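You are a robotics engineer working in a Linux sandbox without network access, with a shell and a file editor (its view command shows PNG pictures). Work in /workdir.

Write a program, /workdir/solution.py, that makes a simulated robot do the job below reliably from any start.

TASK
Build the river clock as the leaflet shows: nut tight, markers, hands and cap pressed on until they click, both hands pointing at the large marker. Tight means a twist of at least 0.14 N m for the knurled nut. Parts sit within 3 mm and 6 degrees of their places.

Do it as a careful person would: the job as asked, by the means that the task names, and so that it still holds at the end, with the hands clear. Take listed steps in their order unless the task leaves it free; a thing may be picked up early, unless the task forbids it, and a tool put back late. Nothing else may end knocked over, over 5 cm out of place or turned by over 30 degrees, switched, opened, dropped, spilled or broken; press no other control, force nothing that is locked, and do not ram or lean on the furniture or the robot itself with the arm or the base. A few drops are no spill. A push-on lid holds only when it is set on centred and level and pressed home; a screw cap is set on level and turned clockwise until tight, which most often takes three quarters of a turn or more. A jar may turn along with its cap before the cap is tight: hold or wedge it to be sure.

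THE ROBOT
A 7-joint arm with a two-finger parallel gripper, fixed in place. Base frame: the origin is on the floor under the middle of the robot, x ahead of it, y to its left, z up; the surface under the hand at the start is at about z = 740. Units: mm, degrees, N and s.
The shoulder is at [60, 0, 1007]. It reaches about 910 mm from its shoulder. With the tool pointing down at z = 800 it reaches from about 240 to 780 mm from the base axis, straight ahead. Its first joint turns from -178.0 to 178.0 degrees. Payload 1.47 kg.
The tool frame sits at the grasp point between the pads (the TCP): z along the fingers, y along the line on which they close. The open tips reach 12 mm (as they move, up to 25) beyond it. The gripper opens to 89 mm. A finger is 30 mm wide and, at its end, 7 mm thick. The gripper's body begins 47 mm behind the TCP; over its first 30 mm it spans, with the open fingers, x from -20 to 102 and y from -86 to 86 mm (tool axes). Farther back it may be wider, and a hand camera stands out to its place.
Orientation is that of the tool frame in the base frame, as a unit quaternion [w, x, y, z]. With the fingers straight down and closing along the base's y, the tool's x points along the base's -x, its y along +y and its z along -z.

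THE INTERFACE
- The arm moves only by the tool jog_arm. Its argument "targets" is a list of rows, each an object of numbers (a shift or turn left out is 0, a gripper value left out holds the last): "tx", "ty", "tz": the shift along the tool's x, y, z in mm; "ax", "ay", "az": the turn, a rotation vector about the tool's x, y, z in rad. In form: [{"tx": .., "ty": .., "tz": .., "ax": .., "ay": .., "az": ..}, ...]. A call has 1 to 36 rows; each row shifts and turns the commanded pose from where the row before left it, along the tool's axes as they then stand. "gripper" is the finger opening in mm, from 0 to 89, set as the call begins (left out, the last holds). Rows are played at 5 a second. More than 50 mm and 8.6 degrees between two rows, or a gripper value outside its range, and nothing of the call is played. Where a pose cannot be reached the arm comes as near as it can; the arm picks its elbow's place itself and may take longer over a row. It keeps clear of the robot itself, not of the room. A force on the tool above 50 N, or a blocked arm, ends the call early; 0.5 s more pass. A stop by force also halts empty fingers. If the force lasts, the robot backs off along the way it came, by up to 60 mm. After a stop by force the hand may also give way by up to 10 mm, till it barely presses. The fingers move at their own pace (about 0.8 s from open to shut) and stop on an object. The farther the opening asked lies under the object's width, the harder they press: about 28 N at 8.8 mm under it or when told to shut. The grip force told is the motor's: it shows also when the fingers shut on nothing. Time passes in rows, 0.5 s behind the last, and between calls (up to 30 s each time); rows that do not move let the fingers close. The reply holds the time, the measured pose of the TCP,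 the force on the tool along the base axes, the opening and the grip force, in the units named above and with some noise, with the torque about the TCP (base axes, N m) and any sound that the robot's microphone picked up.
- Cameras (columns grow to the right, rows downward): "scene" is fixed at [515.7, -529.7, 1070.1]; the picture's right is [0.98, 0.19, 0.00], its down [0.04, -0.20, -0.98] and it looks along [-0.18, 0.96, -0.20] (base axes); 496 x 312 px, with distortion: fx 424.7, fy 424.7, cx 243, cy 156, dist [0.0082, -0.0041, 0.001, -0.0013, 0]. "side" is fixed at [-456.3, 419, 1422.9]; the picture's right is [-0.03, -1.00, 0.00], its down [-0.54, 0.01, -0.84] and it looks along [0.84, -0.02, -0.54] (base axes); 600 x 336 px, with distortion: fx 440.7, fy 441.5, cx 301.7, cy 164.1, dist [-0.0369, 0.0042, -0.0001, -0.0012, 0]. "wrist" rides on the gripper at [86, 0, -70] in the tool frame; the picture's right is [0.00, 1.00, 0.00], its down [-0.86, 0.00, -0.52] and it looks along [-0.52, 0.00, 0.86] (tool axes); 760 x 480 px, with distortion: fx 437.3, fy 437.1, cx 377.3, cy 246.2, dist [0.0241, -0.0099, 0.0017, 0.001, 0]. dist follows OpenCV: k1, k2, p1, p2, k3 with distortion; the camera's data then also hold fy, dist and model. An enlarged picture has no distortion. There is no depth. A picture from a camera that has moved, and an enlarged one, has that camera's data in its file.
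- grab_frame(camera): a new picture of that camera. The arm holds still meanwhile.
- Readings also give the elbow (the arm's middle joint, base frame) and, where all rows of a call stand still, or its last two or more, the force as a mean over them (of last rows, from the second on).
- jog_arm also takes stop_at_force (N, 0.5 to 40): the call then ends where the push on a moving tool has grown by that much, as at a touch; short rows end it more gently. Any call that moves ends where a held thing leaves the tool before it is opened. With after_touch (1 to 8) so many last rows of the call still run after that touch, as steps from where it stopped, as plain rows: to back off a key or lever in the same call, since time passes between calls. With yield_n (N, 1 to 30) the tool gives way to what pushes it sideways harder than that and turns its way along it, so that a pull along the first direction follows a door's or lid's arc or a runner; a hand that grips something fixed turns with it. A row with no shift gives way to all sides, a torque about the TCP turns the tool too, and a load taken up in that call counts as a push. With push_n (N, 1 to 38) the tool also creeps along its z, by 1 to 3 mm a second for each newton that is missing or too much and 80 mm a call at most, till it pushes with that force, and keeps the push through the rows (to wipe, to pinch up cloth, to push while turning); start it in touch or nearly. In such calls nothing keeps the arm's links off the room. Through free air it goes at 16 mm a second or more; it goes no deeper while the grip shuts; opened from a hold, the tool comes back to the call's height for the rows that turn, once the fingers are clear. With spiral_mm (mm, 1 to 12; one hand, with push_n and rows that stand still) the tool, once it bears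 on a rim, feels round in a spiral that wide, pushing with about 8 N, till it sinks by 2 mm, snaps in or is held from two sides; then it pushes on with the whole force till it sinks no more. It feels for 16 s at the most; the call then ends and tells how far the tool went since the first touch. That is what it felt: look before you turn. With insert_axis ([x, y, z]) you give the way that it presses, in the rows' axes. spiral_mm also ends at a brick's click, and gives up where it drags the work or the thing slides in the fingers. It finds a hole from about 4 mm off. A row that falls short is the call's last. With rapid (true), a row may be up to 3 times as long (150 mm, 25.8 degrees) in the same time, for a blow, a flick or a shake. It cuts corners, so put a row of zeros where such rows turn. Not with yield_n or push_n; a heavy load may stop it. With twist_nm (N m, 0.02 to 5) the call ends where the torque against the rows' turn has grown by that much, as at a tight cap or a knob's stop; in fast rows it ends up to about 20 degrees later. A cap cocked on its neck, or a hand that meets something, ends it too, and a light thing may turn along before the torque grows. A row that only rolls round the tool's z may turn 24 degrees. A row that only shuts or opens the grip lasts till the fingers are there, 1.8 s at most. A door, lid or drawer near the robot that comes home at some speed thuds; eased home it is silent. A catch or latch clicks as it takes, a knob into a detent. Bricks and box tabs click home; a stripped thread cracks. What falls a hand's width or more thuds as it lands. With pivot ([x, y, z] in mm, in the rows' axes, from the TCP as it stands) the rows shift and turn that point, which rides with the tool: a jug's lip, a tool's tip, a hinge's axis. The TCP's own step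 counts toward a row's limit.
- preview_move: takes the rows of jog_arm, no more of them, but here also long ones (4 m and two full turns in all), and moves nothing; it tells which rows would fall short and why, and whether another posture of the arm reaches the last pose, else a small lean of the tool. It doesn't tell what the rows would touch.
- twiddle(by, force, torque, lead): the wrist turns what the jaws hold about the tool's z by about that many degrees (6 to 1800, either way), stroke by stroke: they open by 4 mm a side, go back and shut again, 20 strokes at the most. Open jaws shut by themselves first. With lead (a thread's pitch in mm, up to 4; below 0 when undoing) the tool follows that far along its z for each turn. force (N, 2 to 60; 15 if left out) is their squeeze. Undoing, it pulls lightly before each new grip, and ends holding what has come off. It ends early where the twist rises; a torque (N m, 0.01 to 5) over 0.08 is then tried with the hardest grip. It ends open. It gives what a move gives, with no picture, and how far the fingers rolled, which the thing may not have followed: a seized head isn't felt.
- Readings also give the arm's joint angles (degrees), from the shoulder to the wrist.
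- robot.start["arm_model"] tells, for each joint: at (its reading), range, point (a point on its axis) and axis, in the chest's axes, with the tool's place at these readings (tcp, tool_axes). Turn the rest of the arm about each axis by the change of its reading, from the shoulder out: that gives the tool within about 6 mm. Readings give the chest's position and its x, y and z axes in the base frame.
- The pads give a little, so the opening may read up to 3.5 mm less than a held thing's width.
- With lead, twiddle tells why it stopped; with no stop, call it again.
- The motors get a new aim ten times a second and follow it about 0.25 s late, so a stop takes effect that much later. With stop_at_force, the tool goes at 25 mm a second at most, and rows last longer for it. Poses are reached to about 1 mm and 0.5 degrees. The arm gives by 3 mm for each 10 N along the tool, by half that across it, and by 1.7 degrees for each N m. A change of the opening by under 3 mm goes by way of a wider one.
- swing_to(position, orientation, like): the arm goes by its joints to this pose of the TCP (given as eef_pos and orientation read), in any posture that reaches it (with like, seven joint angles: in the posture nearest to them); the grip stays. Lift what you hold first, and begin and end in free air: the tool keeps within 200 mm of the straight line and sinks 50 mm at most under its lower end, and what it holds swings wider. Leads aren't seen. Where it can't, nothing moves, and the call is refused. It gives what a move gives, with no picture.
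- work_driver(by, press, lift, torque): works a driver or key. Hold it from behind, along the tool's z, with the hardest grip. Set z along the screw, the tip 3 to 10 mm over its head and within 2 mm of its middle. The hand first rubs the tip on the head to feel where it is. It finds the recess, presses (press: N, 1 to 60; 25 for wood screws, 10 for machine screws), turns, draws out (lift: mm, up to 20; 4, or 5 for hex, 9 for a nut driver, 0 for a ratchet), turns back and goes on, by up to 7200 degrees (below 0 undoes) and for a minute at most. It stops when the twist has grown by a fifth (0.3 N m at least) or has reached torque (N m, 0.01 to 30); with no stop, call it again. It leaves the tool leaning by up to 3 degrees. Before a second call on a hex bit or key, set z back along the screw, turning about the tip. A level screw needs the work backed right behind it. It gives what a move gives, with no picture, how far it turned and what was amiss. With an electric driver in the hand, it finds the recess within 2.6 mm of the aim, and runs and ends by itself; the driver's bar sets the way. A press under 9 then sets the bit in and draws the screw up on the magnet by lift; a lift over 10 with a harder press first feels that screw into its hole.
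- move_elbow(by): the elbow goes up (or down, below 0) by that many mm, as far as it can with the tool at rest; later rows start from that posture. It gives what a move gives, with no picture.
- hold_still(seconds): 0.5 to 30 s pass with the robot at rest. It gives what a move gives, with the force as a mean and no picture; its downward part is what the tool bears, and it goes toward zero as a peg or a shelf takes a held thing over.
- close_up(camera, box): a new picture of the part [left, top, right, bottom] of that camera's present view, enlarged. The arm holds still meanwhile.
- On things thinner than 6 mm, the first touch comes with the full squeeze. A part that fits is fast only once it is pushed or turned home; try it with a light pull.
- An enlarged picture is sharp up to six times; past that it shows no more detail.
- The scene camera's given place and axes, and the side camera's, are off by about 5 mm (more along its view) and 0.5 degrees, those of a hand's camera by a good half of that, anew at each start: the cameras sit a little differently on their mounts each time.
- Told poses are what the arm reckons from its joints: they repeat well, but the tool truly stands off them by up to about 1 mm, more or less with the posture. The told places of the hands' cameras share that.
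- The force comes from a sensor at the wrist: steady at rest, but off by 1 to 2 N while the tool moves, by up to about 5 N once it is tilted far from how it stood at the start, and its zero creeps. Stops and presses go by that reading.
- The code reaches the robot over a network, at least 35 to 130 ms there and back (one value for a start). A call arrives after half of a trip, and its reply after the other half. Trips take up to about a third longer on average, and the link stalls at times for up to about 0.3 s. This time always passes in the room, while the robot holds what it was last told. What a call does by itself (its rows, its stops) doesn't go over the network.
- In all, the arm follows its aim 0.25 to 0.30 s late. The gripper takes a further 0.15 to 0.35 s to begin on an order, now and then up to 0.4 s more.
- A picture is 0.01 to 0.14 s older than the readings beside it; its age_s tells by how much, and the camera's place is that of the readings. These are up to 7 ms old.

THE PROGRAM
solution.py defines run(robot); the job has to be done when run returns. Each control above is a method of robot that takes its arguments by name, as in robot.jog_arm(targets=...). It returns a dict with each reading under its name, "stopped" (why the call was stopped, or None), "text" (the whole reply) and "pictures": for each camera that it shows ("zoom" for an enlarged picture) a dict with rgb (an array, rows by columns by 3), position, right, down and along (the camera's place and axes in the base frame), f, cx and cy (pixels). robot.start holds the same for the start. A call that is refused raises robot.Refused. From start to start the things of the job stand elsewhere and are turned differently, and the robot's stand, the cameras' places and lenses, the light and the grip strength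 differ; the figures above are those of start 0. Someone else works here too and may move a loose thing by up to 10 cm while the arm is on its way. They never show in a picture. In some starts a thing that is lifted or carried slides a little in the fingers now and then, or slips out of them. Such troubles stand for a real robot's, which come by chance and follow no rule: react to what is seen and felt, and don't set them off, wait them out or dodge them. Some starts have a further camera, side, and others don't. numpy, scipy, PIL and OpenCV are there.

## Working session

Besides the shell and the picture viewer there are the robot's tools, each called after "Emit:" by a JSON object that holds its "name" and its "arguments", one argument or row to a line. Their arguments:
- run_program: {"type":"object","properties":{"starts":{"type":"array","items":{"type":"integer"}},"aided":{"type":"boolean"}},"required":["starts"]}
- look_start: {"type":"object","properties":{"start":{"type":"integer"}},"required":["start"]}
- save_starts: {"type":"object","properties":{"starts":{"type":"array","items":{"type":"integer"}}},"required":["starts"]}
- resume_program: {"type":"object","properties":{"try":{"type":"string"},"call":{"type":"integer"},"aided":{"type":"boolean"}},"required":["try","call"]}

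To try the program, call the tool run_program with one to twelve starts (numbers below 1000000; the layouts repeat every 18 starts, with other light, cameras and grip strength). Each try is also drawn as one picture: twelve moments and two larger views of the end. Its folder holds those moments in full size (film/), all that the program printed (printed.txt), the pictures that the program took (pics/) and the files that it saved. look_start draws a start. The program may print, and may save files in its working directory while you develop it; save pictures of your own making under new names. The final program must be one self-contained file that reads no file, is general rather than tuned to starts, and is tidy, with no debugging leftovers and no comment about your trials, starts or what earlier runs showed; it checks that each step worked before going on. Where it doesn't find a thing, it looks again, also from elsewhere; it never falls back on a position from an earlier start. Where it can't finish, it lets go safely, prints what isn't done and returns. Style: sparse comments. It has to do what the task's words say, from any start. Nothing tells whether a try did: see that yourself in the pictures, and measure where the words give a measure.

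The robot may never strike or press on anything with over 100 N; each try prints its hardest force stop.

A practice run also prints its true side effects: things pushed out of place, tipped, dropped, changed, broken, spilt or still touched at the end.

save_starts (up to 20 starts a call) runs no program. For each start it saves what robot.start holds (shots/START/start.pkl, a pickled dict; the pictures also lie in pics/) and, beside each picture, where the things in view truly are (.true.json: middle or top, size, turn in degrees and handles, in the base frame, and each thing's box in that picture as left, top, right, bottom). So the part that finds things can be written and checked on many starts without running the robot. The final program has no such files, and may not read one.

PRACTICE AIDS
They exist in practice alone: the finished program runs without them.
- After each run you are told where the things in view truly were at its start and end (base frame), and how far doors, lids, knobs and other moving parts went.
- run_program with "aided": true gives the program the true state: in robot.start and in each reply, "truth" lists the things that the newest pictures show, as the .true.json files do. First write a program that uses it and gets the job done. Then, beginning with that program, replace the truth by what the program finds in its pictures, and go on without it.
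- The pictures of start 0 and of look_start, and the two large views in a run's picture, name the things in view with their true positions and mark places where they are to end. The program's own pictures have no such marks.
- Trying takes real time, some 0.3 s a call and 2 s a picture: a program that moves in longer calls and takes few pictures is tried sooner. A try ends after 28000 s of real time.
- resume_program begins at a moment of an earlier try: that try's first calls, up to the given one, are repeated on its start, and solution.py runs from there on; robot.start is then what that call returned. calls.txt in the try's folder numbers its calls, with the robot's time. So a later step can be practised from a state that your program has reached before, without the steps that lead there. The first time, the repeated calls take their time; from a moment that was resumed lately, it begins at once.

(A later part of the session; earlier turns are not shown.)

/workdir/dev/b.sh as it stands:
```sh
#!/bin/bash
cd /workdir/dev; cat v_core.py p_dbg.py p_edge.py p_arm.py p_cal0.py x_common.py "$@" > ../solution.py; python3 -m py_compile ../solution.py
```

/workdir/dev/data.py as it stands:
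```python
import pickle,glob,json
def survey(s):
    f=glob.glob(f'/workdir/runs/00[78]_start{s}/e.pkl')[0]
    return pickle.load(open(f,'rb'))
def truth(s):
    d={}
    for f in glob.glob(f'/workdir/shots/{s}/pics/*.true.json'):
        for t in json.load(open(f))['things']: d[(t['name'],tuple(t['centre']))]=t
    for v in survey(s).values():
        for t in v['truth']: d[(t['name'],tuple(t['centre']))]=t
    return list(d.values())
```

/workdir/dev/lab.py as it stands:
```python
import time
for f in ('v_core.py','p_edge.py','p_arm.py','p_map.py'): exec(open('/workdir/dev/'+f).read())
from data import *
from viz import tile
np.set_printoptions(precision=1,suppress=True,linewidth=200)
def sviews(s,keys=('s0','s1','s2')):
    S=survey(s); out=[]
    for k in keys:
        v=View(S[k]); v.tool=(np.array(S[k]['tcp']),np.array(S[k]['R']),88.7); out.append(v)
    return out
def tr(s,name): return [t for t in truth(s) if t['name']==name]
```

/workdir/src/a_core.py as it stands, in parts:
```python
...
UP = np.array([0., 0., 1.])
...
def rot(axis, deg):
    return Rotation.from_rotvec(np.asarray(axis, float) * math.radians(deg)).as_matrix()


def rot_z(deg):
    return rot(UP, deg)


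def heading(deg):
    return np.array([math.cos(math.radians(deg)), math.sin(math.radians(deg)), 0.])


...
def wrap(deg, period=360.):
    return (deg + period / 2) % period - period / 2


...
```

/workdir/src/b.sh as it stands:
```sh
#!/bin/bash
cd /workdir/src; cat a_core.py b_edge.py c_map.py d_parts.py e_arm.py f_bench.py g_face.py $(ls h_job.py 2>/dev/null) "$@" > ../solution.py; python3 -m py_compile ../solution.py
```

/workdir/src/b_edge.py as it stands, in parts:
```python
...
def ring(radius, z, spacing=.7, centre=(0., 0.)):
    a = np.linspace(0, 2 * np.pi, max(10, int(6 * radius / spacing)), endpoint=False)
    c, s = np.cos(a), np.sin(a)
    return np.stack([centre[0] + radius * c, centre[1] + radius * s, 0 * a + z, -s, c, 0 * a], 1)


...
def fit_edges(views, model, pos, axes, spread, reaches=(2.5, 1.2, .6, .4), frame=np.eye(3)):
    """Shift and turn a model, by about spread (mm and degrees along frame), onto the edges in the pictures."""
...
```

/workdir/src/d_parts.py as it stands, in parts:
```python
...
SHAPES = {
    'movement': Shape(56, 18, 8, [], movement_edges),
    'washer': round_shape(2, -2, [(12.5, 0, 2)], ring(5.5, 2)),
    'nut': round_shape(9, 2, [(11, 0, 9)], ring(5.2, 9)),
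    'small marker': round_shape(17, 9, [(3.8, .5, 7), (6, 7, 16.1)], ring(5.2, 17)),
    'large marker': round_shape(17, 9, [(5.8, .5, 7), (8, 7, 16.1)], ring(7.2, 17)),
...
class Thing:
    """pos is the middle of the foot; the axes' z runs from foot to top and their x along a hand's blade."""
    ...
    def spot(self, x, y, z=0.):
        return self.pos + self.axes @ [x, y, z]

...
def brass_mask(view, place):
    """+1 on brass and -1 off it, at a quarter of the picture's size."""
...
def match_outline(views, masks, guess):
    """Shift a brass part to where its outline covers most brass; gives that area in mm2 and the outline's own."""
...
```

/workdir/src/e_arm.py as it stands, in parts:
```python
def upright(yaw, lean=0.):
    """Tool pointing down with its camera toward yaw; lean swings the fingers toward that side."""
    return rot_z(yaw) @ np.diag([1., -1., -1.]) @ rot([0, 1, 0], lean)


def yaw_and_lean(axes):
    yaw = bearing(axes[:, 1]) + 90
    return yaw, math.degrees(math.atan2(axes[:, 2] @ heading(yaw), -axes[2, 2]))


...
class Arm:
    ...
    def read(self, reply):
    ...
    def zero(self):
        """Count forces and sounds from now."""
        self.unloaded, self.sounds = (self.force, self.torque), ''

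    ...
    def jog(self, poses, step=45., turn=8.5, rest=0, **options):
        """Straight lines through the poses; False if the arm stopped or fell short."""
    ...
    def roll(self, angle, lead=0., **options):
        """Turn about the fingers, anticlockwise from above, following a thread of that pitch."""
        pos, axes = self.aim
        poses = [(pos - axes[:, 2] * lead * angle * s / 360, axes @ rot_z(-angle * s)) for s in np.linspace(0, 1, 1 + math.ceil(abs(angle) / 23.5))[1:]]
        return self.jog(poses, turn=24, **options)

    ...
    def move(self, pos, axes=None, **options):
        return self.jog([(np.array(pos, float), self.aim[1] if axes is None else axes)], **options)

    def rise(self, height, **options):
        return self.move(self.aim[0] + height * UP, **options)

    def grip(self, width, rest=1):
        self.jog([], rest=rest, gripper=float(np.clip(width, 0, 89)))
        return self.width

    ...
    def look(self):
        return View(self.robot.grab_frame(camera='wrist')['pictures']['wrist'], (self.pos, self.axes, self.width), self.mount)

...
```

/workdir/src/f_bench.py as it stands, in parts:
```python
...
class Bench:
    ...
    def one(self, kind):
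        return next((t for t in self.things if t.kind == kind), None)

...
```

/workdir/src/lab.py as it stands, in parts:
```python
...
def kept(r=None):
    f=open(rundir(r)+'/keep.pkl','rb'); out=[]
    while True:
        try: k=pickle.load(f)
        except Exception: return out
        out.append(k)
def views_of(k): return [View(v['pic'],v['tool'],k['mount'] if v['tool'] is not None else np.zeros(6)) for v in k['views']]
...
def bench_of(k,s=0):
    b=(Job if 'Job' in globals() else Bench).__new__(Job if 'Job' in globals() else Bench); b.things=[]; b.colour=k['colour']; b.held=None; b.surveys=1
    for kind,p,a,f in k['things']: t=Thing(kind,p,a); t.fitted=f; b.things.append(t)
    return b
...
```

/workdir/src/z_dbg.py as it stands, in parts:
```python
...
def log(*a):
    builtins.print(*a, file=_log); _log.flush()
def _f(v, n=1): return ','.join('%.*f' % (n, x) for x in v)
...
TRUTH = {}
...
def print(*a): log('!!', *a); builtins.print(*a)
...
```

View /workdir/m1.png

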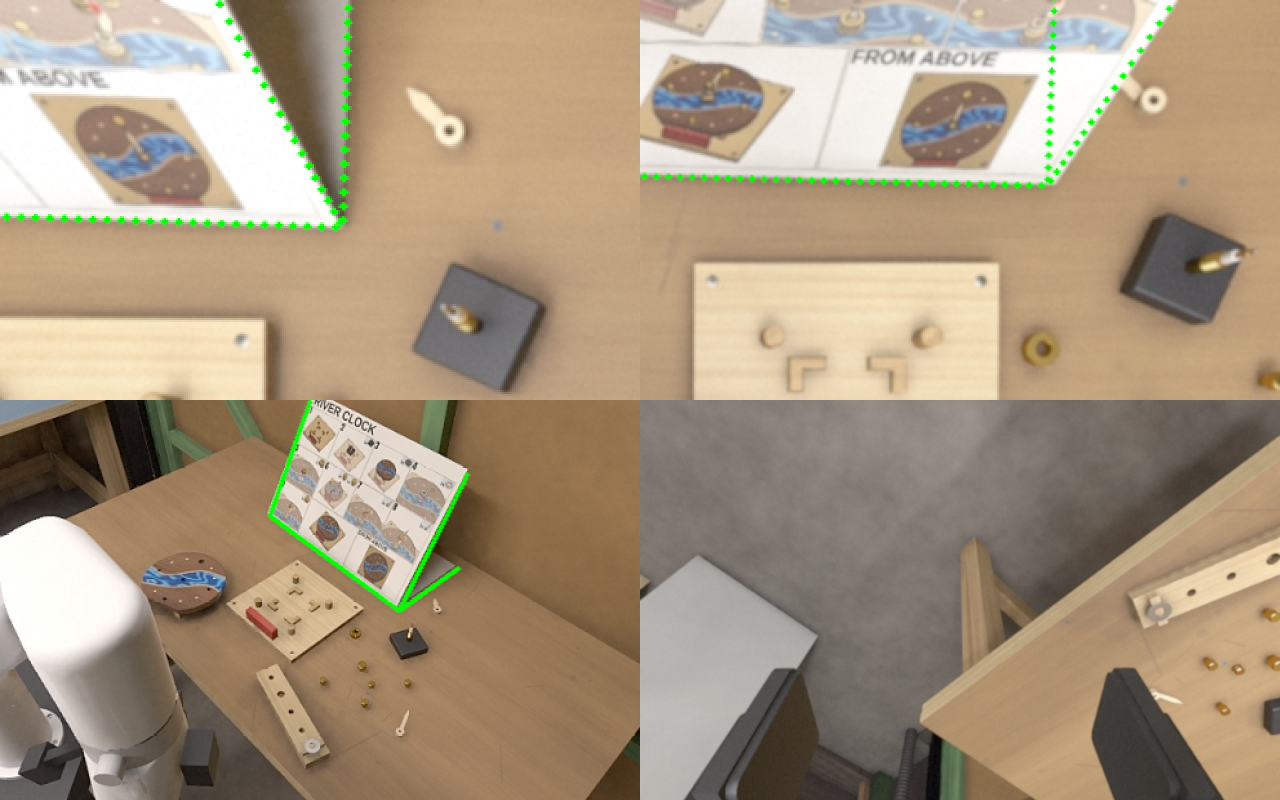

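```bash
cd /workdir/src; cat > t20.py <<'E'
from lab import *
for r in ['028_start110','028_start140','028_start21','028_start148','028_start121','028_start115','024_start30']:
    out=[]
    for k in [k for k in kept(r) if k['name']=='look_at_shaft'][:3]:
        V=views_of(k); b=bench_of(k); m=b.one('movement')
        w=fit_edges(V,lambda eye:ring(12.5,2),m.spot(0,0,32),np.eye(3),[1,1,1,0,0,0],(2,1.2,.6,.4))
        fits=[fit_edges(V,SHAPES['nut'].edges,m.spot(0,0,h),np.eye(3),[.5,.5,1,0,0,0],(1.3,.7,.4)) for h in (34,36.5,39,41.5)]
        n=max(fits,key=lambda f:f.share)
        g=Thing('nut',n.pos); cov,area=match_outline(V,[brass_mask(v,n.pos) for v in V],g)
        T=[t['foot_top_z'][0]-752 for t in k['truth'] if t['name']=='knurled nut']
        out.append('w %.2f z%.1f n %.2f z%.1f cov %.2f %s|'%(w.share,w.pos[2]-m.pos[2],n.share,n.pos[2]-m.pos[2],cov/area,T))
    print(r[4:],*out)
E
python3 t20.py; grep -h "hold .* hand" ../runs/028_start{140,21}/log.txt ../runs/024_start30/log.txt | cut -c1-130; grep -A12 -m1 "tighten" ../runs/028_start140/log.txt | cut -c1-130 | head -16
```

```text
start110 w 0.32 z31.9 n 0.39 z36.1 cov -0.55 [-12.0]| w 0.83 z31.9 n 0.29 z42.3 cov -0.17 [-12.0]| w 0.66 z32.0 n 0.70 z33.6 cov 0.46 [33.0]|
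start140 w 0.29 z31.3 n 0.33 z34.1 cov -0.54 [-12.0]| w 0.82 z32.2 n 0.23 z34.5 cov -0.09 [-12.0]| w 0.64 z32.5 n 0.69 z36.1 cov 0.39 [33.0]|
start21 w 0.31 z31.9 n 0.41 z36.7 cov -0.44 [-12.0]| w 0.84 z32.6 n 0.30 z41.4 cov -0.26 [-12.0]| w 0.74 z32.1 n 0.68 z35.0 cov 0.35 [33.0]|
start148 w 0.26 z31.7 n 0.34 z34.1 cov -0.54 [-12.0]| w 0.85 z32.7 n 0.37 z33.5 cov -0.06 [-12.0]| w 0.63 z32.5 n 0.61 z33.9 cov 0.44 [33.0]|
start121 w 0.57 z31.6 n 0.61 z33.9 cov -0.51 [-12.0]| w 0.92 z31.8 n 0.42 z41.3 cov -0.18 [-12.0]| w 0.79 z31.0 n 0.72 z32.8 cov 0.48 [33.0]|
start115 w 0.31 z31.4 n 0.37 z36.9 cov -0.56 [-12.0]| w 0.85 z32.2 n 0.33 z33.8 cov -0.09 [-12.0]| w 0.63 z32.7 n 0.63 z34.3 cov 0.47 [33.0]|
start30 w 0.36 z31.5 n 0.41 z34.1 cov -0.47 [-12.0]| w 0.80 z32.1 n 0.32 z34.1 cov -0.10 [-12.0]| w 0.59 z33.2 n 0.71 z34.4 cov 0.48 [33.0]|
* hold hour hand -0.9,0.0,29.8 fit -2.0,-0.2,1.4 turn 0.0,-1.8,-0.1 0.77 TRUE-est 0.9,0.6,0.6 yaw 29.0 tilt 1
* hold hour hand -0.9,0.0,29.8 fit -1.2,0.2,1.4 turn 0.0,-1.1,-0.5 0.75 TRUE-est 0.9,-0.7,0.4 yaw 0.0 tilt 1
* hold hour hand -0.1,0.0,27.6 fit -1.1,0.0,1.0 turn 0.0,-1.6,0.6 0.88 TRUE-est -0.1,0.2,0.1 yaw -1.0 tilt 0
* hold hour hand -0.1,0.0,27.6 fit -1.4,-0.4,1.7 turn -0.0,-1.6,0.8 0.86 TRUE-est 0.3,0.6,-0.2 yaw -45.0 tilt 0
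* hold minute hand -0.2,-0.0,26.8 fit 0.5,0.2,-1.1 turn -0.0,1.0,0.1 0.64 TRUE-est 0.8,-0.2,-0.5 yaw -70.0 tilt 0
* hold minute hand -0.2,-0.0,26.8 fit -1.5,-0.2,1.6 turn 0.0,-2.6,-0.1 0.78 TRUE-est 0.1,0.5,-0.7 yaw -44.0 tilt 0
* hold hour hand 0.3,0.0,27.1 fit -0.8,0.2,1.4 turn -0.0,-1.6,-0.0 0.88 TRUE-est -0.9,2.0,-0.6 yaw 9.0 tilt 0
* hold hour hand 0.3,0.0,27.1 fit -1.4,0.1,1.9 turn -0.0,-1.6,0.1 0.90 TRUE-est -1.4,0.9,-0.9 yaw -47.0 tilt 0
* hold minute hand -0.3,-0.0,27.1 fit -1.2,-0.2,1.6 turn -0.0,-1.9,-0.0 0.92 TRUE-est -1.4,1.3,-1.0 yaw 4.0 tilt 0
* hold minute hand -0.3,-0.0,27.1 fit -1.9,0.1,1.8 turn 0.0,-2.4,0.2 0.87 TRUE-est -2.2,0.3,-0.2 yaw -47.0 tilt 1
* hold hour hand -0.2,0.0,26.9 fit -1.1,0.4,0.3 turn -0.0,-1.9,-0.1 0.89 TRUE-est 0.2,0.2,0.3 yaw -56.0 tilt 0
* hold hour hand -0.2,0.0,26.9 fit -1.2,0.4,0.4 turn -0.0,-1.5,0.1 0.90 TRUE-est 0.2,0.3,0.9 yaw -45.0 tilt 0
* hold minute hand -0.5,-0.0,27.3 fit -1.1,0.3,1.1 turn 0.0,-1.6,-0.3 0.82 TRUE-est 0.1,0.5,-0.4 yaw 1.0 tilt 1
* hold minute hand -0.5,-0.0,27.3 fit -0.9,0.6,1.0 turn -0.0,-2.5,-0.1 0.73 TRUE-est 0.6,0.9,-0.3 yaw -45.0 tilt 1
 #167 278 roll<tighten 307.5,420.9,812.3 y88.9,-0.0 d -0.5,0.0,0.0 F -0.6,-1.0,-0.1 T 0.12,-0.03,0.08 w 21.1 25
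 #168 280 roll<tighten 307.5,420.9,812.2 y85.9,-0.0 d -0.5,0.0,-0.1 F 0.0,-0.9,0.1 T 0.12,-0.03,0.04 w 21.1 25
 #169 281 roll<tighten 307.5,420.9,812.2 y82.9,-0.0 d -0.5,0.0,-0.1 F -0.2,-0.6,0.1 T 0.09,-0.05,0.09 w 21.1 25
 #170 282 roll<tighten 307.5,420.9,812.2 y79.9,-0.0 d -0.5,0.0,-0.1 F -0.5,-0.4,0.3 T 0.09,-0.06,0.08 w 21.1 25
 #171 283 roll<tighten 307.5,420.9,812.2 y77.0,-0.0 d -0.5,0.0,-0.1 F -0.1,-0.8,0.1 T 0.11,-0.03,0.13 w 21.1 25
 #172 284 roll<tighten 307.6,420.9,812.2 y73.9,0.0 d -0.4,0.0,-0.1 F 0.1,-0.5,0.0 T 0.11,-0.07,0.14 w 21.1 25
 #173 286 roll<tighten 307.6,421.0,812.2 y70.9,-0.0 d -0.4,0.1,-0.1 F 0.2,-0.6,0.3 T 0.09,-0.05,0.14 w 21.1 25
 #174 287 roll<tighten 307.6,421.0,812.2 y67.8,-0.0 d -0.4,0.1,-0.1 F -0.1,-0.4,0.1 T 0.07,-0.06,0.19 w 21.8 25
 #175 288 grip<seat_nut 307.6,420.9,812.2 y67.6,0.1 d -0.4,0.0,-0.1 F -0.3,-0.6,-0.0 T 0.10,-0.01,0.01 w 31.7 0
 #176 289 seat_nut 307.3,420.7,857.4 y67.6,0.1 d -0.7,-0.2,0.1 F -0.6,-0.4,0.1 T 0.07,-0.09,0.00 w 31.7 0
 #177 291 go<close_ups 306.7,420.5,873.8 y114.9,0.0 d -1.0,0.0,0.3 F -0.4,-0.4,0.1 T 0.10,-0.03,0.00 w 49.6 0
 #179 294 go<close_ups 306.7,420.3,873.6 y45.0,-0.1 d 0.2,-0.4,0.1 F -0.3,-0.7,0.1 T 0.08,-0.02,0.00 w 49.6 0
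* shaft 306.98,420.90,751.36 0.64 TRUE-est 1.0,0.1,0.6 yaw 44.0 tilt 0
```

```bash
cd /workdir; for d in runs/028_* runs/029_* runs/024_* runs/023_*; do echo -n "${d#runs/} $(grep 'grip<take' $d/log.txt | awk '{printf "%s ", $NF}' | cut -c1-20) | "; z=$(grep 'seat_nut' $d/log.txt | grep -v grip | tail -2 | head -1 | sed 's/.* T [^,]*,[^,]*,\([^ ]*\) .*/\1/'); echo "zero $z:" $(grep 'roll<tighten' $d/log.txt | sed 's/.* T [^,]*,[^,]*,\([^ ]*\) w \([^ ]*\) .*/\1/'); done; grep -n "twiddle" -A3 runs/01*/log.txt | cut -c1-260 | head -24
```

```text
028_start108 28 28  | zero :
028_start109 28  | zero :
028_start110 28 28 28 28 28  | zero -0.06: 0.03 0.08 0.09 0.10 0.14 0.15 0.14 0.13 0.19
028_start115 27 28 28 28 28 28 28 | zero 0.00: 0.11 0.09 0.12 0.13 0.16 0.15 0.13 0.13 0.10 0.09 0.06 0.03 0.06 0.11 0.16 0.19
028_start116 28 22 0 23 0 22 0  | zero :
028_start118 28  | zero :
028_start119 21  | zero :
028_start121 28 28 28 28 28  | zero -0.05: 0.05 0.06 0.06 0.10 0.08 0.10 0.12 0.13 0.19
028_start124 28  | zero :
028_start140 25 25 25 26 25 25 25 | zero -0.07: 0.08 0.04 0.09 0.08 0.13 0.14 0.14 0.19
028_start148 28 28 28 27 28 28 27 | zero -0.05: 0.01 0.03 0.03 0.05 0.04 0.08 0.08 0.10 0.10 0.12 0.13 0.17
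028_start21 21 20 21 21 21 21 21 | zero -0.04: 0.07 0.06 0.06 0.06 0.08 0.05 0.10 0.08 0.13 0.12 0.12 0.10 0.08 0.06 0.06 0.05 0.02 0.01 0.07 0.11 0.11 0.12 0.10 0.10 0.08 0.06 0.05 -0.01 0.04 0.10 0.03 0.10 0.09 0.06 0.05 0.03 0.01 0.08 0.09 0.12 0.14 0.11 0.07 0.06 0.08 0.03 0.01 0.05 0.09 0.12 0.12 0.10 0.09 0.09 0.09 0.06 0.04 0.02 0.09 0.12 0.06 0.12 0.10 0.09 0.07 0.06 0.03 0.03 0.08 0.12 0.19
029_start108 28 28 28  | zero :
029_start109 28  | zero :
029_start118 28  | zero :
029_start119 20  | zero :
029_start124 28 28  | zero :
029_start23 28  | zero :
024_start21  | zero :
024_start23 28  | zero :
024_start30 28 28 28 28 28 28 28 | zero -0.03: 0.05 0.07 0.08 0.09 0.09 0.11 0.14 0.15 0.19
023_start14  | zero :
023_start15  | zero :
023_start16  | zero :
023_start22  | zero :
023_start9  | zero :
```

```bash
cd /workdir; for s in 21 115; do grep 'roll<tighten' runs/028_start$s/log.txt | sed 's/.* y\([-0-9]*\).* T [^,]*,[^,]*,\([^ ]*\) w \([^ ]*\) .*/\1:\2\/\3/' | tr '\n' ' '; echo; done; grep 'seat_nut' runs/028_start21/log.txt | cut -c1-200 | tail -17; grep -l twiddle runs/*/solution.py
```

```text
53:0.07/21.2 50:0.06/21.2 47:0.06/21.2 44:0.06/21.2 41:0.08/21.2 38:0.05/21.2 35:0.10/21.2 32:0.08/21.5 29:0.13/21.5 26:0.12/21.5 23:0.12/21.5 20:0.10/22.0 17:0.08/22.0 14:0.06/22.0 11:0.06/22.0 8:0.05/22.0 5:0.02/21.5 2:0.01/21.5 -0:0.07/21.2 -3:0.11/21.2 -6:0.11/21.5 -9:0.12/21.5 -12:0.10/22.0 -15:0.10/22.0 -18:0.08/22.0 -21:0.06/22.0 -24:0.05/21.5 -27:-0.01/21.5 -30:0.04/21.2 -33:0.10/21.2 139:0.03/22.0 137:0.10/22.0 134:0.09/22.0 131:0.06/22.0 128:0.05/22.0 125:0.03/21.5 122:0.01/21.5 119:0.08/21.2 116:0.09/21.2 113:0.12/21.5 110:0.14/21.5 107:0.11/22.0 104:0.07/22.0 101:0.06/22.0 98:0.08/22.0 95:0.03/21.5 91:0.01/21.5 88:0.05/21.2 86:0.09/21.2 83:0.12/21.5 80:0.12/21.5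 77:0.10/22.0 74:0.09/22.0 71:0.09/22.0 68:0.09/22.0 65:0.06/22.0 62:0.04/21.5 59:0.02/21.5 56:0.09/21.2 53:0.12/21.2 139:0.06/21.5 136:0.12/21.5 133:0.10/22.0 130:0.09/22.0 127:0.07/22.0 124:0.06/22.0 121:0.03/21.5 118:0.03/21.5 115:0.08/21.2 112:0.12/21.2 109:0.19/21.5 
68:0.11/21.4 65:0.09/21.4 62:0.12/21.4 59:0.13/21.4 56:0.16/21.4 53:0.15/21.4 50:0.13/21.8 47:0.13/21.8 44:0.10/21.8 41:0.09/21.8 38:0.06/21.8 35:0.03/21.4 32:0.06/21.4 29:0.11/21.1 26:0.16/21.4 23:0.19/21.4 
 #170 284 seat_nut 486.6,384.7,813.2 y157.0,-0.1 d -0.2,-0.5,0.5 F 0.0,-0.2,0.2 T 0.03,0.00,0.00 w 32.0 0
 #171 286 grip<seat_nut 486.5,384.5,811.8 y157.0,0.0 d -0.3,-0.7,-0.9 F -0.0,0.1,0.2 T 0.01,0.01,-0.01 w 22.0 21
 #172 288 roll<seat_nut 486.3,385.2,811.9 y55.9,-0.1 d -0.5,-0.0,-0.1 F -1.0,-0.2,0.4 T -0.02,0.01,-0.08 w 21.2 21 stopped in row 5: the torque grew by the amount asked; the commanded pose is now the 
 #203 326 grip<seat_nut 486.6,386.2,811.8 y-33.8,-0.2 d 0.3,1.0,-0.1 F -0.2,-1.1,0.2 T 0.00,0.00,0.00 w 31.5 0
 #204 328 roll<seat_nut 486.4,386.1,811.9 y157.5,0.1 d 0.1,0.9,0.0 F -0.1,0.0,0.1 T 0.00,-0.01,-0.01 w 31.5 0
 #205 330 seat_nut 486.8,386.0,813.2 y157.3,0.1 d 0.0,0.8,0.5 F 0.1,0.1,0.1 T -0.02,0.03,-0.01 w 31.5 0
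 #206 330 seat_nut 486.8,385.0,812.1 y157.3,0.1 d 0.0,-0.2,-0.6 F 0.2,0.1,0.1 T 0.00,0.03,-0.01 w 31.5 0
 #207 332 grip<seat_nut 486.9,385.0,812.2 y157.3,0.1 d 0.1,-0.2,-0.5 F 0.1,0.0,0.2 T 0.00,0.02,0.00 w 22.0 21
 #208 332 roll<seat_nut 486.5,384.8,811.9 y142.3,0.1 d -0.3,-0.4,-0.1 F -0.3,-0.6,0.2 T 0.08,-0.03,-0.06 w 22.0 20 stopped in row 3: the torque grew by the amount asked; the commanded pose is now the 
 #239 371 grip<seat_nut 486.6,384.5,811.8 y53.0,-0.3 d 0.1,-0.3,-0.1 F -0.3,1.0,-0.2 T 0.02,-0.02,-0.01 w 31.5 0
 #240 372 roll<seat_nut 486.5,384.1,812.3 y158.0,0.0 d 0.0,-0.7,0.4 F 0.2,-0.2,0.6 T 0.02,0.03,0.00 w 31.5 0
 #241 373 seat_nut 486.5,385.2,813.3 y157.7,0.2 d -0.3,-0.0,0.6 F -0.1,0.2,0.1 T -0.02,-0.01,-0.02 w 31.5 0
 #242 374 seat_nut 486.5,385.4,812.3 y157.7,0.1 d -0.3,0.2,-0.4 F -0.1,0.1,0.1 T -0.02,-0.01,-0.01 w 31.5 0
 #243 376 grip<seat_nut 487.2,385.0,812.2 y157.2,0.1 d 0.4,-0.2,-0.5 F -0.3,-0.3,0.2 T -0.04,0.01,-0.01 w 22.0 21
 #244 376 roll<seat_nut 487.0,384.3,812.2 y142.4,0.3 d 0.2,-0.9,0.2 F -1.4,-0.6,0.5 T 0.00,0.02,-0.04 w 21.5 21 stopped in row 3: the torque grew by the amount asked; the commanded pose is now the mea
 #256 391 grip<seat_nut 487.8,383.6,811.9 y109.3,0.3 d 0.8,-0.7,-0.3 F -0.9,-0.5,0.4 T -0.01,-0.02,0.00 w 31.5 0
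 #257 392 seat_nut 487.5,384.3,856.8 y109.3,0.3 d 0.5,0.0,-0.4 F -0.1,0.0,0.0 T 0.01,-0.01,-0.01 w 31.5 0
runs/017_start0/solution.py
runs/018_start0/solution.py
```

```bash
cd /workdir/src; cat > z_nut.py <<'E'
def run(robot):
    arm = Arm(robot); R = arm.robot
    def yaw(tag):
        arm.look(); T = {t['name']: t for t in TRUTH['last']}
        log('*', tag, 'nut', T['knurled nut']['yaw'], 'face', T['clock face']['yaw'], 'mov', T['clock movement']['yaw'], T['knurled nut']['foot_top_z'])
    def tw(**k):
        arm.read(R.twiddle(**k)); arm.aim = arm.pos, arm.axes; yaw(str(k))
    yaw('start')
    for i in range(4): arm.jog([], rest=6)
    arm.roll(-60, rest=2); yaw('roll 60')
    arm.grip(32)
    tw(by=60., force=60., torque=.2, lead=1.)
    tw(by=60., force=60., torque=.3, lead=1.)
    tw(by=120., force=60., torque=1.)
    arm.grip(0); arm.jog([], rest=4)
    arm.jog([(arm.aim[0], arm.aim[1] @ rot_z(a)) for a in (25, 50, 75, 100)], turn=25.5, rapid=True, rest=2); yaw('rapid')
    arm.grip(32)
E
./b.sh z_dbg.py z_nut.py
```

```text
(no output)
```

Emit:
{"name": "resume_program", "arguments": {
  "try": "028_start21",
  "call": 207,
  "aided": true
}}

```text
start 21: the program ran to its end; ended at 381 s after 20 calls; force stops 0; side effects: none; picture: runs/030_start21/film.png
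truly, at the start (base frame, mm): clock movement middle [739.0, 33.0, 774.0], turned -40.0 degrees; clock face middle [340.0, 561.0, 771.0], turned -6.0 degrees; washer middle [651.0, 70.0, 767.0], turned -135.0 degrees; large hour marker middle [483.0, 191.0, 748.0], turned 19.0 degrees; small hour marker middle [459.0, 162.0, 748.0], turned 14.0 degrees; small hour marker middle [552.0, 237.0, 748.0], turned -169.0 degrees; small hour marker middle [481.0, 130.0, 748.0], turned 25.0 degrees; knurled nut middle [609.0, 271.0, 744.0], turned 175.0 degrees; hour hand middle [651.0, 155.0, 744.0], turned 9.0 degrees; minute hand middle [714.0, 231.0, 744.0], turned 5.0 degrees; center cap middle [674.0, 288.0, 745.0], turned 116.0 degrees; drilled block middle [594.0, 127.0, 753.0], turned -45.0 degrees
truly, at the end (base frame, mm): clock movement middle [484.0, 384.0, 786.0], turned -45.0 degrees; clock face middle [489.0, 388.0, 777.0], turned -46.0 degrees; washer middle [484.0, 384.0, 785.0], turned -132.0 degrees; large hour marker middle [483.0, 191.0, 748.0], turned 19.0 degrees; small hour marker middle [459.0, 162.0, 748.0], turned 14.0 degrees; small hour marker middle [552.0, 237.0, 748.0], turned -169.0 degrees; small hour marker middle [481.0, 130.0, 748.0], turned 25.0 degrees; knurled nut middle [484.0, 384.0, 790.0], turned -78.0 degrees; hour hand middle [651.0, 155.0, 744.0], turned 9.0 degrees; minute hand middle [714.0, 231.0, 744.0], turned 5.0 degrees; center cap middle [674.0, 288.0, 745.0], turned 116.0 degrees; drying rest middle [340.0, 555.0, 752.0], turned -18.0 degrees; leaflet middle [657.0, 570.0, 873.0], turned -45.0 degrees; drilled block middle [594.0, 127.0, 753.0], turned -45.0 degrees
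```

```bash
cd /workdir; cut -c1-420 runs/030_start21/log.txt
```

```text
 #0 332 __init__<<lambda> 486.7,384.9,812.2 y157.3,0.1 d  F 0.1,0.0,0.2 T 0.00,0.02,0.00 w 22.0 20
* start nut -78.0 face -47.0 mov -46.0 [785.0, 794.0]
 #3 334  486.7,384.9,812.2 y157.3,0.1 d 0.0,0.0,0.0 F 0.2,0.0,0.3 T 0.00,0.01,-0.01 w 22.0 21
 #4 335  486.7,384.9,812.2 y157.3,0.1 d 0.0,0.0,0.0 F 0.2,0.1,0.4 T 0.00,0.03,-0.01 w 22.0 21
 #5 337  486.7,384.9,812.2 y157.3,0.1 d 0.0,0.0,0.0 F 0.2,0.1,0.4 T -0.01,0.03,-0.01 w 22.0 21
 #6 339  486.7,384.9,812.2 y157.3,0.1 d 0.0,0.0,0.0 F 0.2,0.1,0.4 T 0.00,0.04,-0.01 w 22.0 21
 #7 341 roll 485.9,385.3,811.7 y97.3,0.2 d -0.8,0.4,-0.5 F -1.8,-0.1,0.2 T 0.02,0.08,0.02 w 22.0 21
* roll 60 nut -79.0 face -47.0 mov -46.0 [785.0, 795.0]
 #9 342 grip 487.1,385.2,812.5 y97.3,0.2 d 0.4,0.3,0.3 F -1.2,-0.2,-0.3 T 0.00,0.01,0.00 w 32.0 0
 #10 358 tw 485.4,385.3,812.5 y33.5,-0.1 d -1.3,0.4,0.3 F 0.1,0.1,0.1 T -0.01,0.01,-0.01 w 34.0 0 fingers rolled: 60.0 strokes: 2
* {'by': 60.0, 'force': 60.0, 'torque': 0.2, 'lead': 1.0} nut -78.0 face -46.0 mov -45.0 [785.0, 794.0]
 #12 366 tw 485.2,385.4,812.7 y-26.4,-0.2 d -0.2,0.1,0.2 F -0.1,0.1,0.1 T 0.02,0.01,-0.01 w 32.8 0 fingers rolled: 60.0 strokes: 1
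* {'by': 60.0, 'force': 60.0, 'torque': 0.3, 'lead': 1.0} nut -79.0 face -47.0 mov -46.0 [785.0, 794.0]
 #14 375 tw 486.3,384.9,812.8 y-146.6,0.1 d 1.1,-0.5,0.1 F -0.5,0.1,0.2 T -0.01,0.00,-0.02 w 32.8 0 fingers rolled: 120.0 strokes: 2
* {'by': 120.0, 'force': 60.0, 'torque': 1.0} nut -79.0 face -47.0 mov -46.0 [785.0, 794.0]
 #16 376 grip 486.0,385.2,812.8 y-146.5,0.1 d -0.3,0.3,0.0 F -0.4,0.3,0.2 T 0.02,0.02,-0.01 w 21.5 21
 #17 377  486.1,385.1,812.8 y-146.5,0.1 d -0.2,0.2,0.0 F -0.7,0.7,0.3 T 0.02,0.04,0.00 w 21.5 21
 #18 380  484.8,383.9,813.0 y-174.4,0.2 d -1.5,-1.0,0.2 F -2.7,1.6,0.1 T 0.04,0.04,-0.08 w 22.0 21 out of reach, approached as far as the arm can: row 2 (row 2: joint 7 at its end (1 is at the shoulder); short by 2.0 mm and 22.0 degrees)
* rapid nut -78.0 face -46.0 mov -45.0 [787.0, 797.0]
 #20 381 grip 485.7,382.5,812.8 y-174.3,0.2 d 0.9,-1.4,-0.2 F -1.0,0.7,-0.1 T -0.02,0.01,-0.01 w 32.0 0
```

```bash
cd /workdir/src; cat > z_nut.py <<'E'
def run(robot):
    arm = Arm(robot); R = arm.robot; P, A = arm.aim
    def yaw():
        arm.look(); T = {t['name']: t for t in TRUTH['last']}
        return 'n%d m%d' % (T['knurled nut']['yaw'], T['clock movement']['yaw'])
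    def regrip(turn=0):
        arm.grip(32); arm.roll(wrap(157 - turn - yaw_and_lean(arm.aim[1])[0] - 120) + 120); arm.move(P, upright(157 - turn), rest=1); arm.zero(); arm.grip(0, rest=2)
    for speed in (24, 4):
        regrip()
        out = []
        for x in (.1, .14, .18, .24):
            p, a = arm.aim
            ok = arm.jog([(p, a @ rot_z(48))], turn=speed, twist_nm=x)
            out.append((x, 'ran' if ok else 'STOP', round(arm.twist, 2)))
        log('* speed', speed, out, yaw())
    regrip(120)
    out = []
    for i in range(14):
        arm.roll(5, rest=1); out.append('%.2f/%.1f %s' % (arm.twist, arm.width, yaw()))
    log('* undo', out)
    out = []
    for i in range(22):
        arm.roll(-5, rest=1); out.append('%.2f/%.1f %s' % (arm.twist, arm.width, yaw()))
    log('* redo', out)
    arm.grip(32)
E
./b.sh z_dbg.py z_nut.py
```

```text
(no output)
```

Emit:
{"name": "resume_program", "arguments": {
  "try": "028_start21",
  "call": 207,
  "aided": true
}}

```text
start 21: the program ran to its end; ended at 403 s after 96 calls; force stops 0; side effects: none; picture: runs/031_start21/film.png
truly, at the start (base frame, mm): clock movement middle [739.0, 33.0, 774.0], turned -40.0 degrees; clock face middle [340.0, 561.0, 771.0], turned -6.0 degrees; washer middle [651.0, 70.0, 767.0], turned -135.0 degrees; large hour marker middle [483.0, 191.0, 748.0], turned 19.0 degrees; small hour marker middle [459.0, 162.0, 748.0], turned 14.0 degrees; small hour marker middle [552.0, 237.0, 748.0], turned -169.0 degrees; small hour marker middle [481.0, 130.0, 748.0], turned 25.0 degrees; knurled nut middle [609.0, 271.0, 744.0], turned 175.0 degrees; hour hand middle [651.0, 155.0, 744.0], turned 9.0 degrees; minute hand middle [714.0, 231.0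, 744.0], turned 5.0 degrees; center cap middle [674.0, 288.0, 745.0], turned 116.0 degrees; drilled block middle [594.0, 127.0, 753.0], turned -45.0 degrees
truly, at the end (base frame, mm): clock movement middle [484.0, 384.0, 786.0], turned -45.0 degrees; clock face middle [489.0, 388.0, 777.0], turned -46.0 degrees; washer middle [484.0, 384.0, 785.0], turned -132.0 degrees; large hour marker middle [483.0, 191.0, 748.0], turned 19.0 degrees; small hour marker middle [459.0, 162.0, 748.0], turned 14.0 degrees; small hour marker middle [552.0, 237.0, 748.0], turned -169.0 degrees; small hour marker middle [481.0, 130.0, 748.0], turned 25.0 degrees; knurled nut middle [484.0, 384.0, 790.0], turned -81.0 degrees; hour hand middle [651.0, 155.0, 744.0], turned 9.0 degrees; minute hand middle [714.0, 231.0, 744.0], turned 5.0 degrees; center cap middle [674.0, 288.0, 745.0], turned 116.0 degrees; drying rest middle [340.0, 555.0, 752.0], turned -18.0 degrees; leaflet middle [657.0, 570.0, 873.0], turned -45.0 degrees; drilled block middle [594.0, 127.0, 753.0], turned -45.0 degrees
```

```bash
cd /workdir; grep '^\*' runs/031_start21/log.txt | cut -c1-900; tail -3 runs/031_start21/printed.txt
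```

```text
* speed 24 [(0.1, 'STOP', np.float64(-0.02)), (0.14, 'STOP', np.float64(-0.08)), (0.18, 'STOP', np.float64(-0.07)), (0.24, 'ran', np.float64(-0.02))] n-79 m-46
* speed 4 [(0.1, 'STOP', np.float64(-0.02)), (0.14, 'STOP', np.float64(-0.01)), (0.18, 'STOP', np.float64(0.01)), (0.24, 'ran', np.float64(0.08))] n-79 m-46
* undo ['-0.10/22.0 n-76 m-44', '-0.07/22.0 n-76 m-44', '-0.05/21.5 n-76 m-44', '-0.06/21.2 n-76 m-44', '-0.13/21.5 n-76 m-44', '-0.16/21.5 n-73 m-43', '-0.12/22.0 n-72 m-44', '-0.09/22.0 n-72 m-44', '-0.06/22.0 n-72 m-44', '-0.05/21.5 n-73 m-44', '-0.07/21.2 n-72 m-44', '-0.10/21.2 n-70 m-44', '-0.11/21.5 n-65 m-44', '-0.10/21.5 n-60 m-44']
* redo ['0.08/21.2 n-63 m-46', '0.12/21.2 n-66 m-46', '0.13/21.5 n-70 m-46', '0.13/21.5 n-74 m-46', '0.15/21.5 n-78 m-46', '0.16/21.5 n-80 m-46', '0.11/22.0 n-81 m-46', '0.09/22.0 n-81 m-46', '0.06/21.5 n-81 m-46', '0.06/21.2 n-80 m-45', '0.10/21.2 n-81 m-46', '0.15/21.5 n-81 m-46', '0.11/22.0 n-82 m-46', '0.08/22.0 n-82 m-46', '0.07/22.0 n-82 m-46', '0.02/21.5 n-80 m-45', '0.11/21.2 n-82 m-46', '0.16/21.5 n-82 m-46', '0.12/22.0 n-82 m-46', '0.09/22.0 n-82 m-46', '0.07/22.0 n-82 m-46', '0.00/21.5 n-81 m-45']
```

```bash
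cd /workdir/src; cat > z_nut.py <<'E'
def run(robot):
    arm = Arm(robot); R = arm.robot; P, A = arm.aim
    def yaw():
        arm.look(); T = {t['name']: t for t in TRUTH['last']}
        return 'n%d' % (T['knurled nut']['yaw'] - T['clock movement']['yaw'])
    def regrip(turn=0, dz=0, dx=0, width=0, tilt=0):
        arm.grip(32); arm.roll(wrap(157 - turn - yaw_and_lean(arm.aim[1])[0] - 120) + 120); arm.move(P + dz * UP + dx * heading(157 - turn), upright(157 - turn) @ rot([1, 0, 0], tilt), rest=1); arm.jog([], rest=3); arm.zero(); arm.grip(width, rest=2)
    def cycle(tag, n=8):
        out = []
        for i in range(n):
            arm.roll(-5, rest=1); out.append('%.2f' % arm.twist)
        log('*', tag, *out, 'F', _f(arm.force), yaw())
    log('*', yaw())
    regrip(0); cycle('plain')
    regrip(120); cycle('yaw')
    regrip(120, dz=4); cycle('high')
    regrip(120, dz=-1.2); cycle('low')
    regrip(120, tilt=3); cycle('tilt')
    regrip(120)
    for i in range(6):
        arm.grip(34); arm.roll(-120, gripper=0.); a = yaw(); arm.grip(34); arm.roll(125); log('* close rolling', a)
    regrip(60, dz=10, width=13.5)
    arm.move(arm.aim[0] - 6 * UP, step=2, stop_at_force=3.)
    out = []
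    for i in range(6):
        p, a = arm.aim; arm.jog([(p, a @ rot_z(8))], push_n=30., rest=3 if i == 0 else 0); out.append('%.2f/%.0f' % (arm.twist, arm.push))
    log('* tips', *out, yaw())
    arm.aim = arm.pos, arm.axes; arm.rise(12)
    arm.grip(32)
E
./b.sh z_dbg.py z_nut.py
```

```text
(no output)
```

Emit:
{"name": "resume_program", "arguments": {
  "try": "028_start21",
  "call": 207,
  "aided": true
}}

```text
start 21: the program ran to its end; ended at 467 s after 122 calls; force stops 0; side effects: none; picture: runs/032_start21/film.png
truly, at the start (base frame, mm): clock movement middle [739.0, 33.0, 774.0], turned -40.0 degrees; clock face middle [340.0, 561.0, 771.0], turned -6.0 degrees; washer middle [651.0, 70.0, 767.0], turned -135.0 degrees; large hour marker middle [483.0, 191.0, 748.0], turned 19.0 degrees; small hour marker middle [459.0, 162.0, 748.0], turned 14.0 degrees; small hour marker middle [552.0, 237.0, 748.0], turned -169.0 degrees; small hour marker middle [481.0, 130.0, 748.0], turned 25.0 degrees; knurled nut middle [609.0, 271.0, 744.0], turned 175.0 degrees; hour hand middle [651.0, 155.0, 744.0], turned 9.0 degrees; minute hand middle [714.0, 231.0, 744.0], turned 5.0 degrees; center cap middle [674.0, 288.0, 745.0], turned 116.0 degrees; drilled block middle [594.0, 127.0, 753.0], turned -45.0 degrees
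truly, at the end (base frame, mm): clock movement middle [483.0, 385.0, 786.0], turned -45.0 degrees; clock face middle [488.0, 389.0, 777.0], turned -46.0 degrees; washer middle [484.0, 385.0, 785.0], turned -132.0 degrees; large hour marker middle [483.0, 191.0, 748.0], turned 19.0 degrees; small hour marker middle [459.0, 162.0, 748.0], turned 14.0 degrees; small hour marker middle [552.0, 237.0, 748.0], turned -169.0 degrees; small hour marker middle [481.0, 130.0, 748.0], turned 25.0 degrees; knurled nut middle [483.0, 385.0, 790.0], turned -79.0 degrees; hour hand middle [651.0, 155.0, 744.0], turned 9.0 degrees; minute hand middle [714.0, 231.0, 744.0], turned 5.0 degrees; center cap middle [674.0, 288.0, 745.0], turned 116.0 degrees; drying rest middle [340.0, 555.0, 752.0], turned -18.0 degrees; leaflet middle [657.0, 570.0, 873.0], turned -45.0 degrees; drilled block middle [594.0, 127.0, 753.0], turned -45.0 degrees
```

```bash
cd /workdir; grep '^\*' runs/032_start21/log.txt | cut -c1-300; tail -12 runs/032_start21/log.txt | cut -c1-170; tail -3 runs/032_start21/printed.txt
```

```text
* n-32
* plain 0.02 0.09 0.05 0.13 0.10 0.06 0.03 0.06 F -1.9,-1.8,0.7 n-32
* yaw 0.11 0.07 0.04 0.04 0.14 0.15 0.11 0.09 F 0.4,-0.2,0.0 n-33
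* high 0.09 0.06 0.03 0.04 0.14 0.14 0.10 0.09 F 2.5,0.6,0.2 n-33
* low 0.10 0.07 0.06 0.02 0.13 0.14 0.10 0.08 F 0.7,-2.4,0.6 n-34
* tilt 0.13 0.08 0.06 0.03 0.14 0.15 0.13 0.10 F 2.3,-2.0,0.2 n-34
* close rolling n-34
* close rolling n-34
* close rolling n-34
* close rolling n-34
* close rolling n-34
* close rolling n-34
* tips 0.12/23 0.01/17 0.03/22 0.00/10 0.05/23 0.05/26 n-34
 #111 455 regrip 486.5,384.7,821.3 y96.6,-0.2 d -0.2,-0.2,-0.9 F 0.1,0.1,0.1 T 0.00,0.02,-0.01 w 31.5 0
 #112 456 grip<regrip 486.5,384.7,821.3 y96.6,-0.2 d -0.2,-0.2,-0.9 F 0.1,0.0,0.1 T 0.00,0.01,-0.01 w 13.5 0
 #113 457  486.4,384.4,819.5 y96.6,-0.2 d -0.3,-0.5,3.3 F 0.0,0.1,0.8 T -0.03,0.03,-0.01 w 14.0 0 stopped in row 3: TOUCH
 #114 459  487.4,384.9,819.3 y89.0,0.2 d 1.0,0.5,-0.2 F -2.9,-7.1,22.6 T -0.25,0.46,0.11 w 14.5 1
 #115 460  483.6,386.2,810.3 y81.0,0.1 d -2.8,1.8,-9.2 F -7.7,-4.5,16.9 T -0.12,0.18,0.00 w 34.5 16
 #116 461  484.1,386.7,809.7 y73.3,0.6 d -2.3,2.3,-9.8 F -7.9,-4.5,22.4 T -0.14,-0.05,0.02 w 34.8 17
 #117 462  486.7,387.4,815.9 y68.2,1.0 d 0.3,3.0,-3.6 F 1.8,-3.4,10.5 T -0.12,0.01,-0.01 w 27.2 17 stopped in row 1: the held thing left the tool; the commanded pose is n
 #118 463  487.1,388.8,819.7 y60.6,1.4 d 0.4,1.4,3.8 F -0.3,-4.2,23.3 T -0.35,-0.06,0.04 w 15.5 2
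 #119 464  488.3,389.3,819.5 y52.4,1.6 d 1.6,1.9,3.6 F 2.1,-1.6,25.6 T -0.36,-0.08,0.04 w 14.5 1
* tips 0.12/23 0.01/17 0.03/22 0.00/10 0.05/23 0.05/26 n-34
 #121 466  486.0,388.8,819.8 y52.6,1.2 d -2.3,-0.5,-11.7 F 1.3,0.3,10.0 T -0.16,-0.04,0.00 w 13.2 0
 #122 467 grip 485.9,388.7,819.8 y52.6,1.1 d -2.4,-0.6,-11.7 F 0.0,0.1,0.5 T -0.03,0.00,-0.01 w 32.5 0
```

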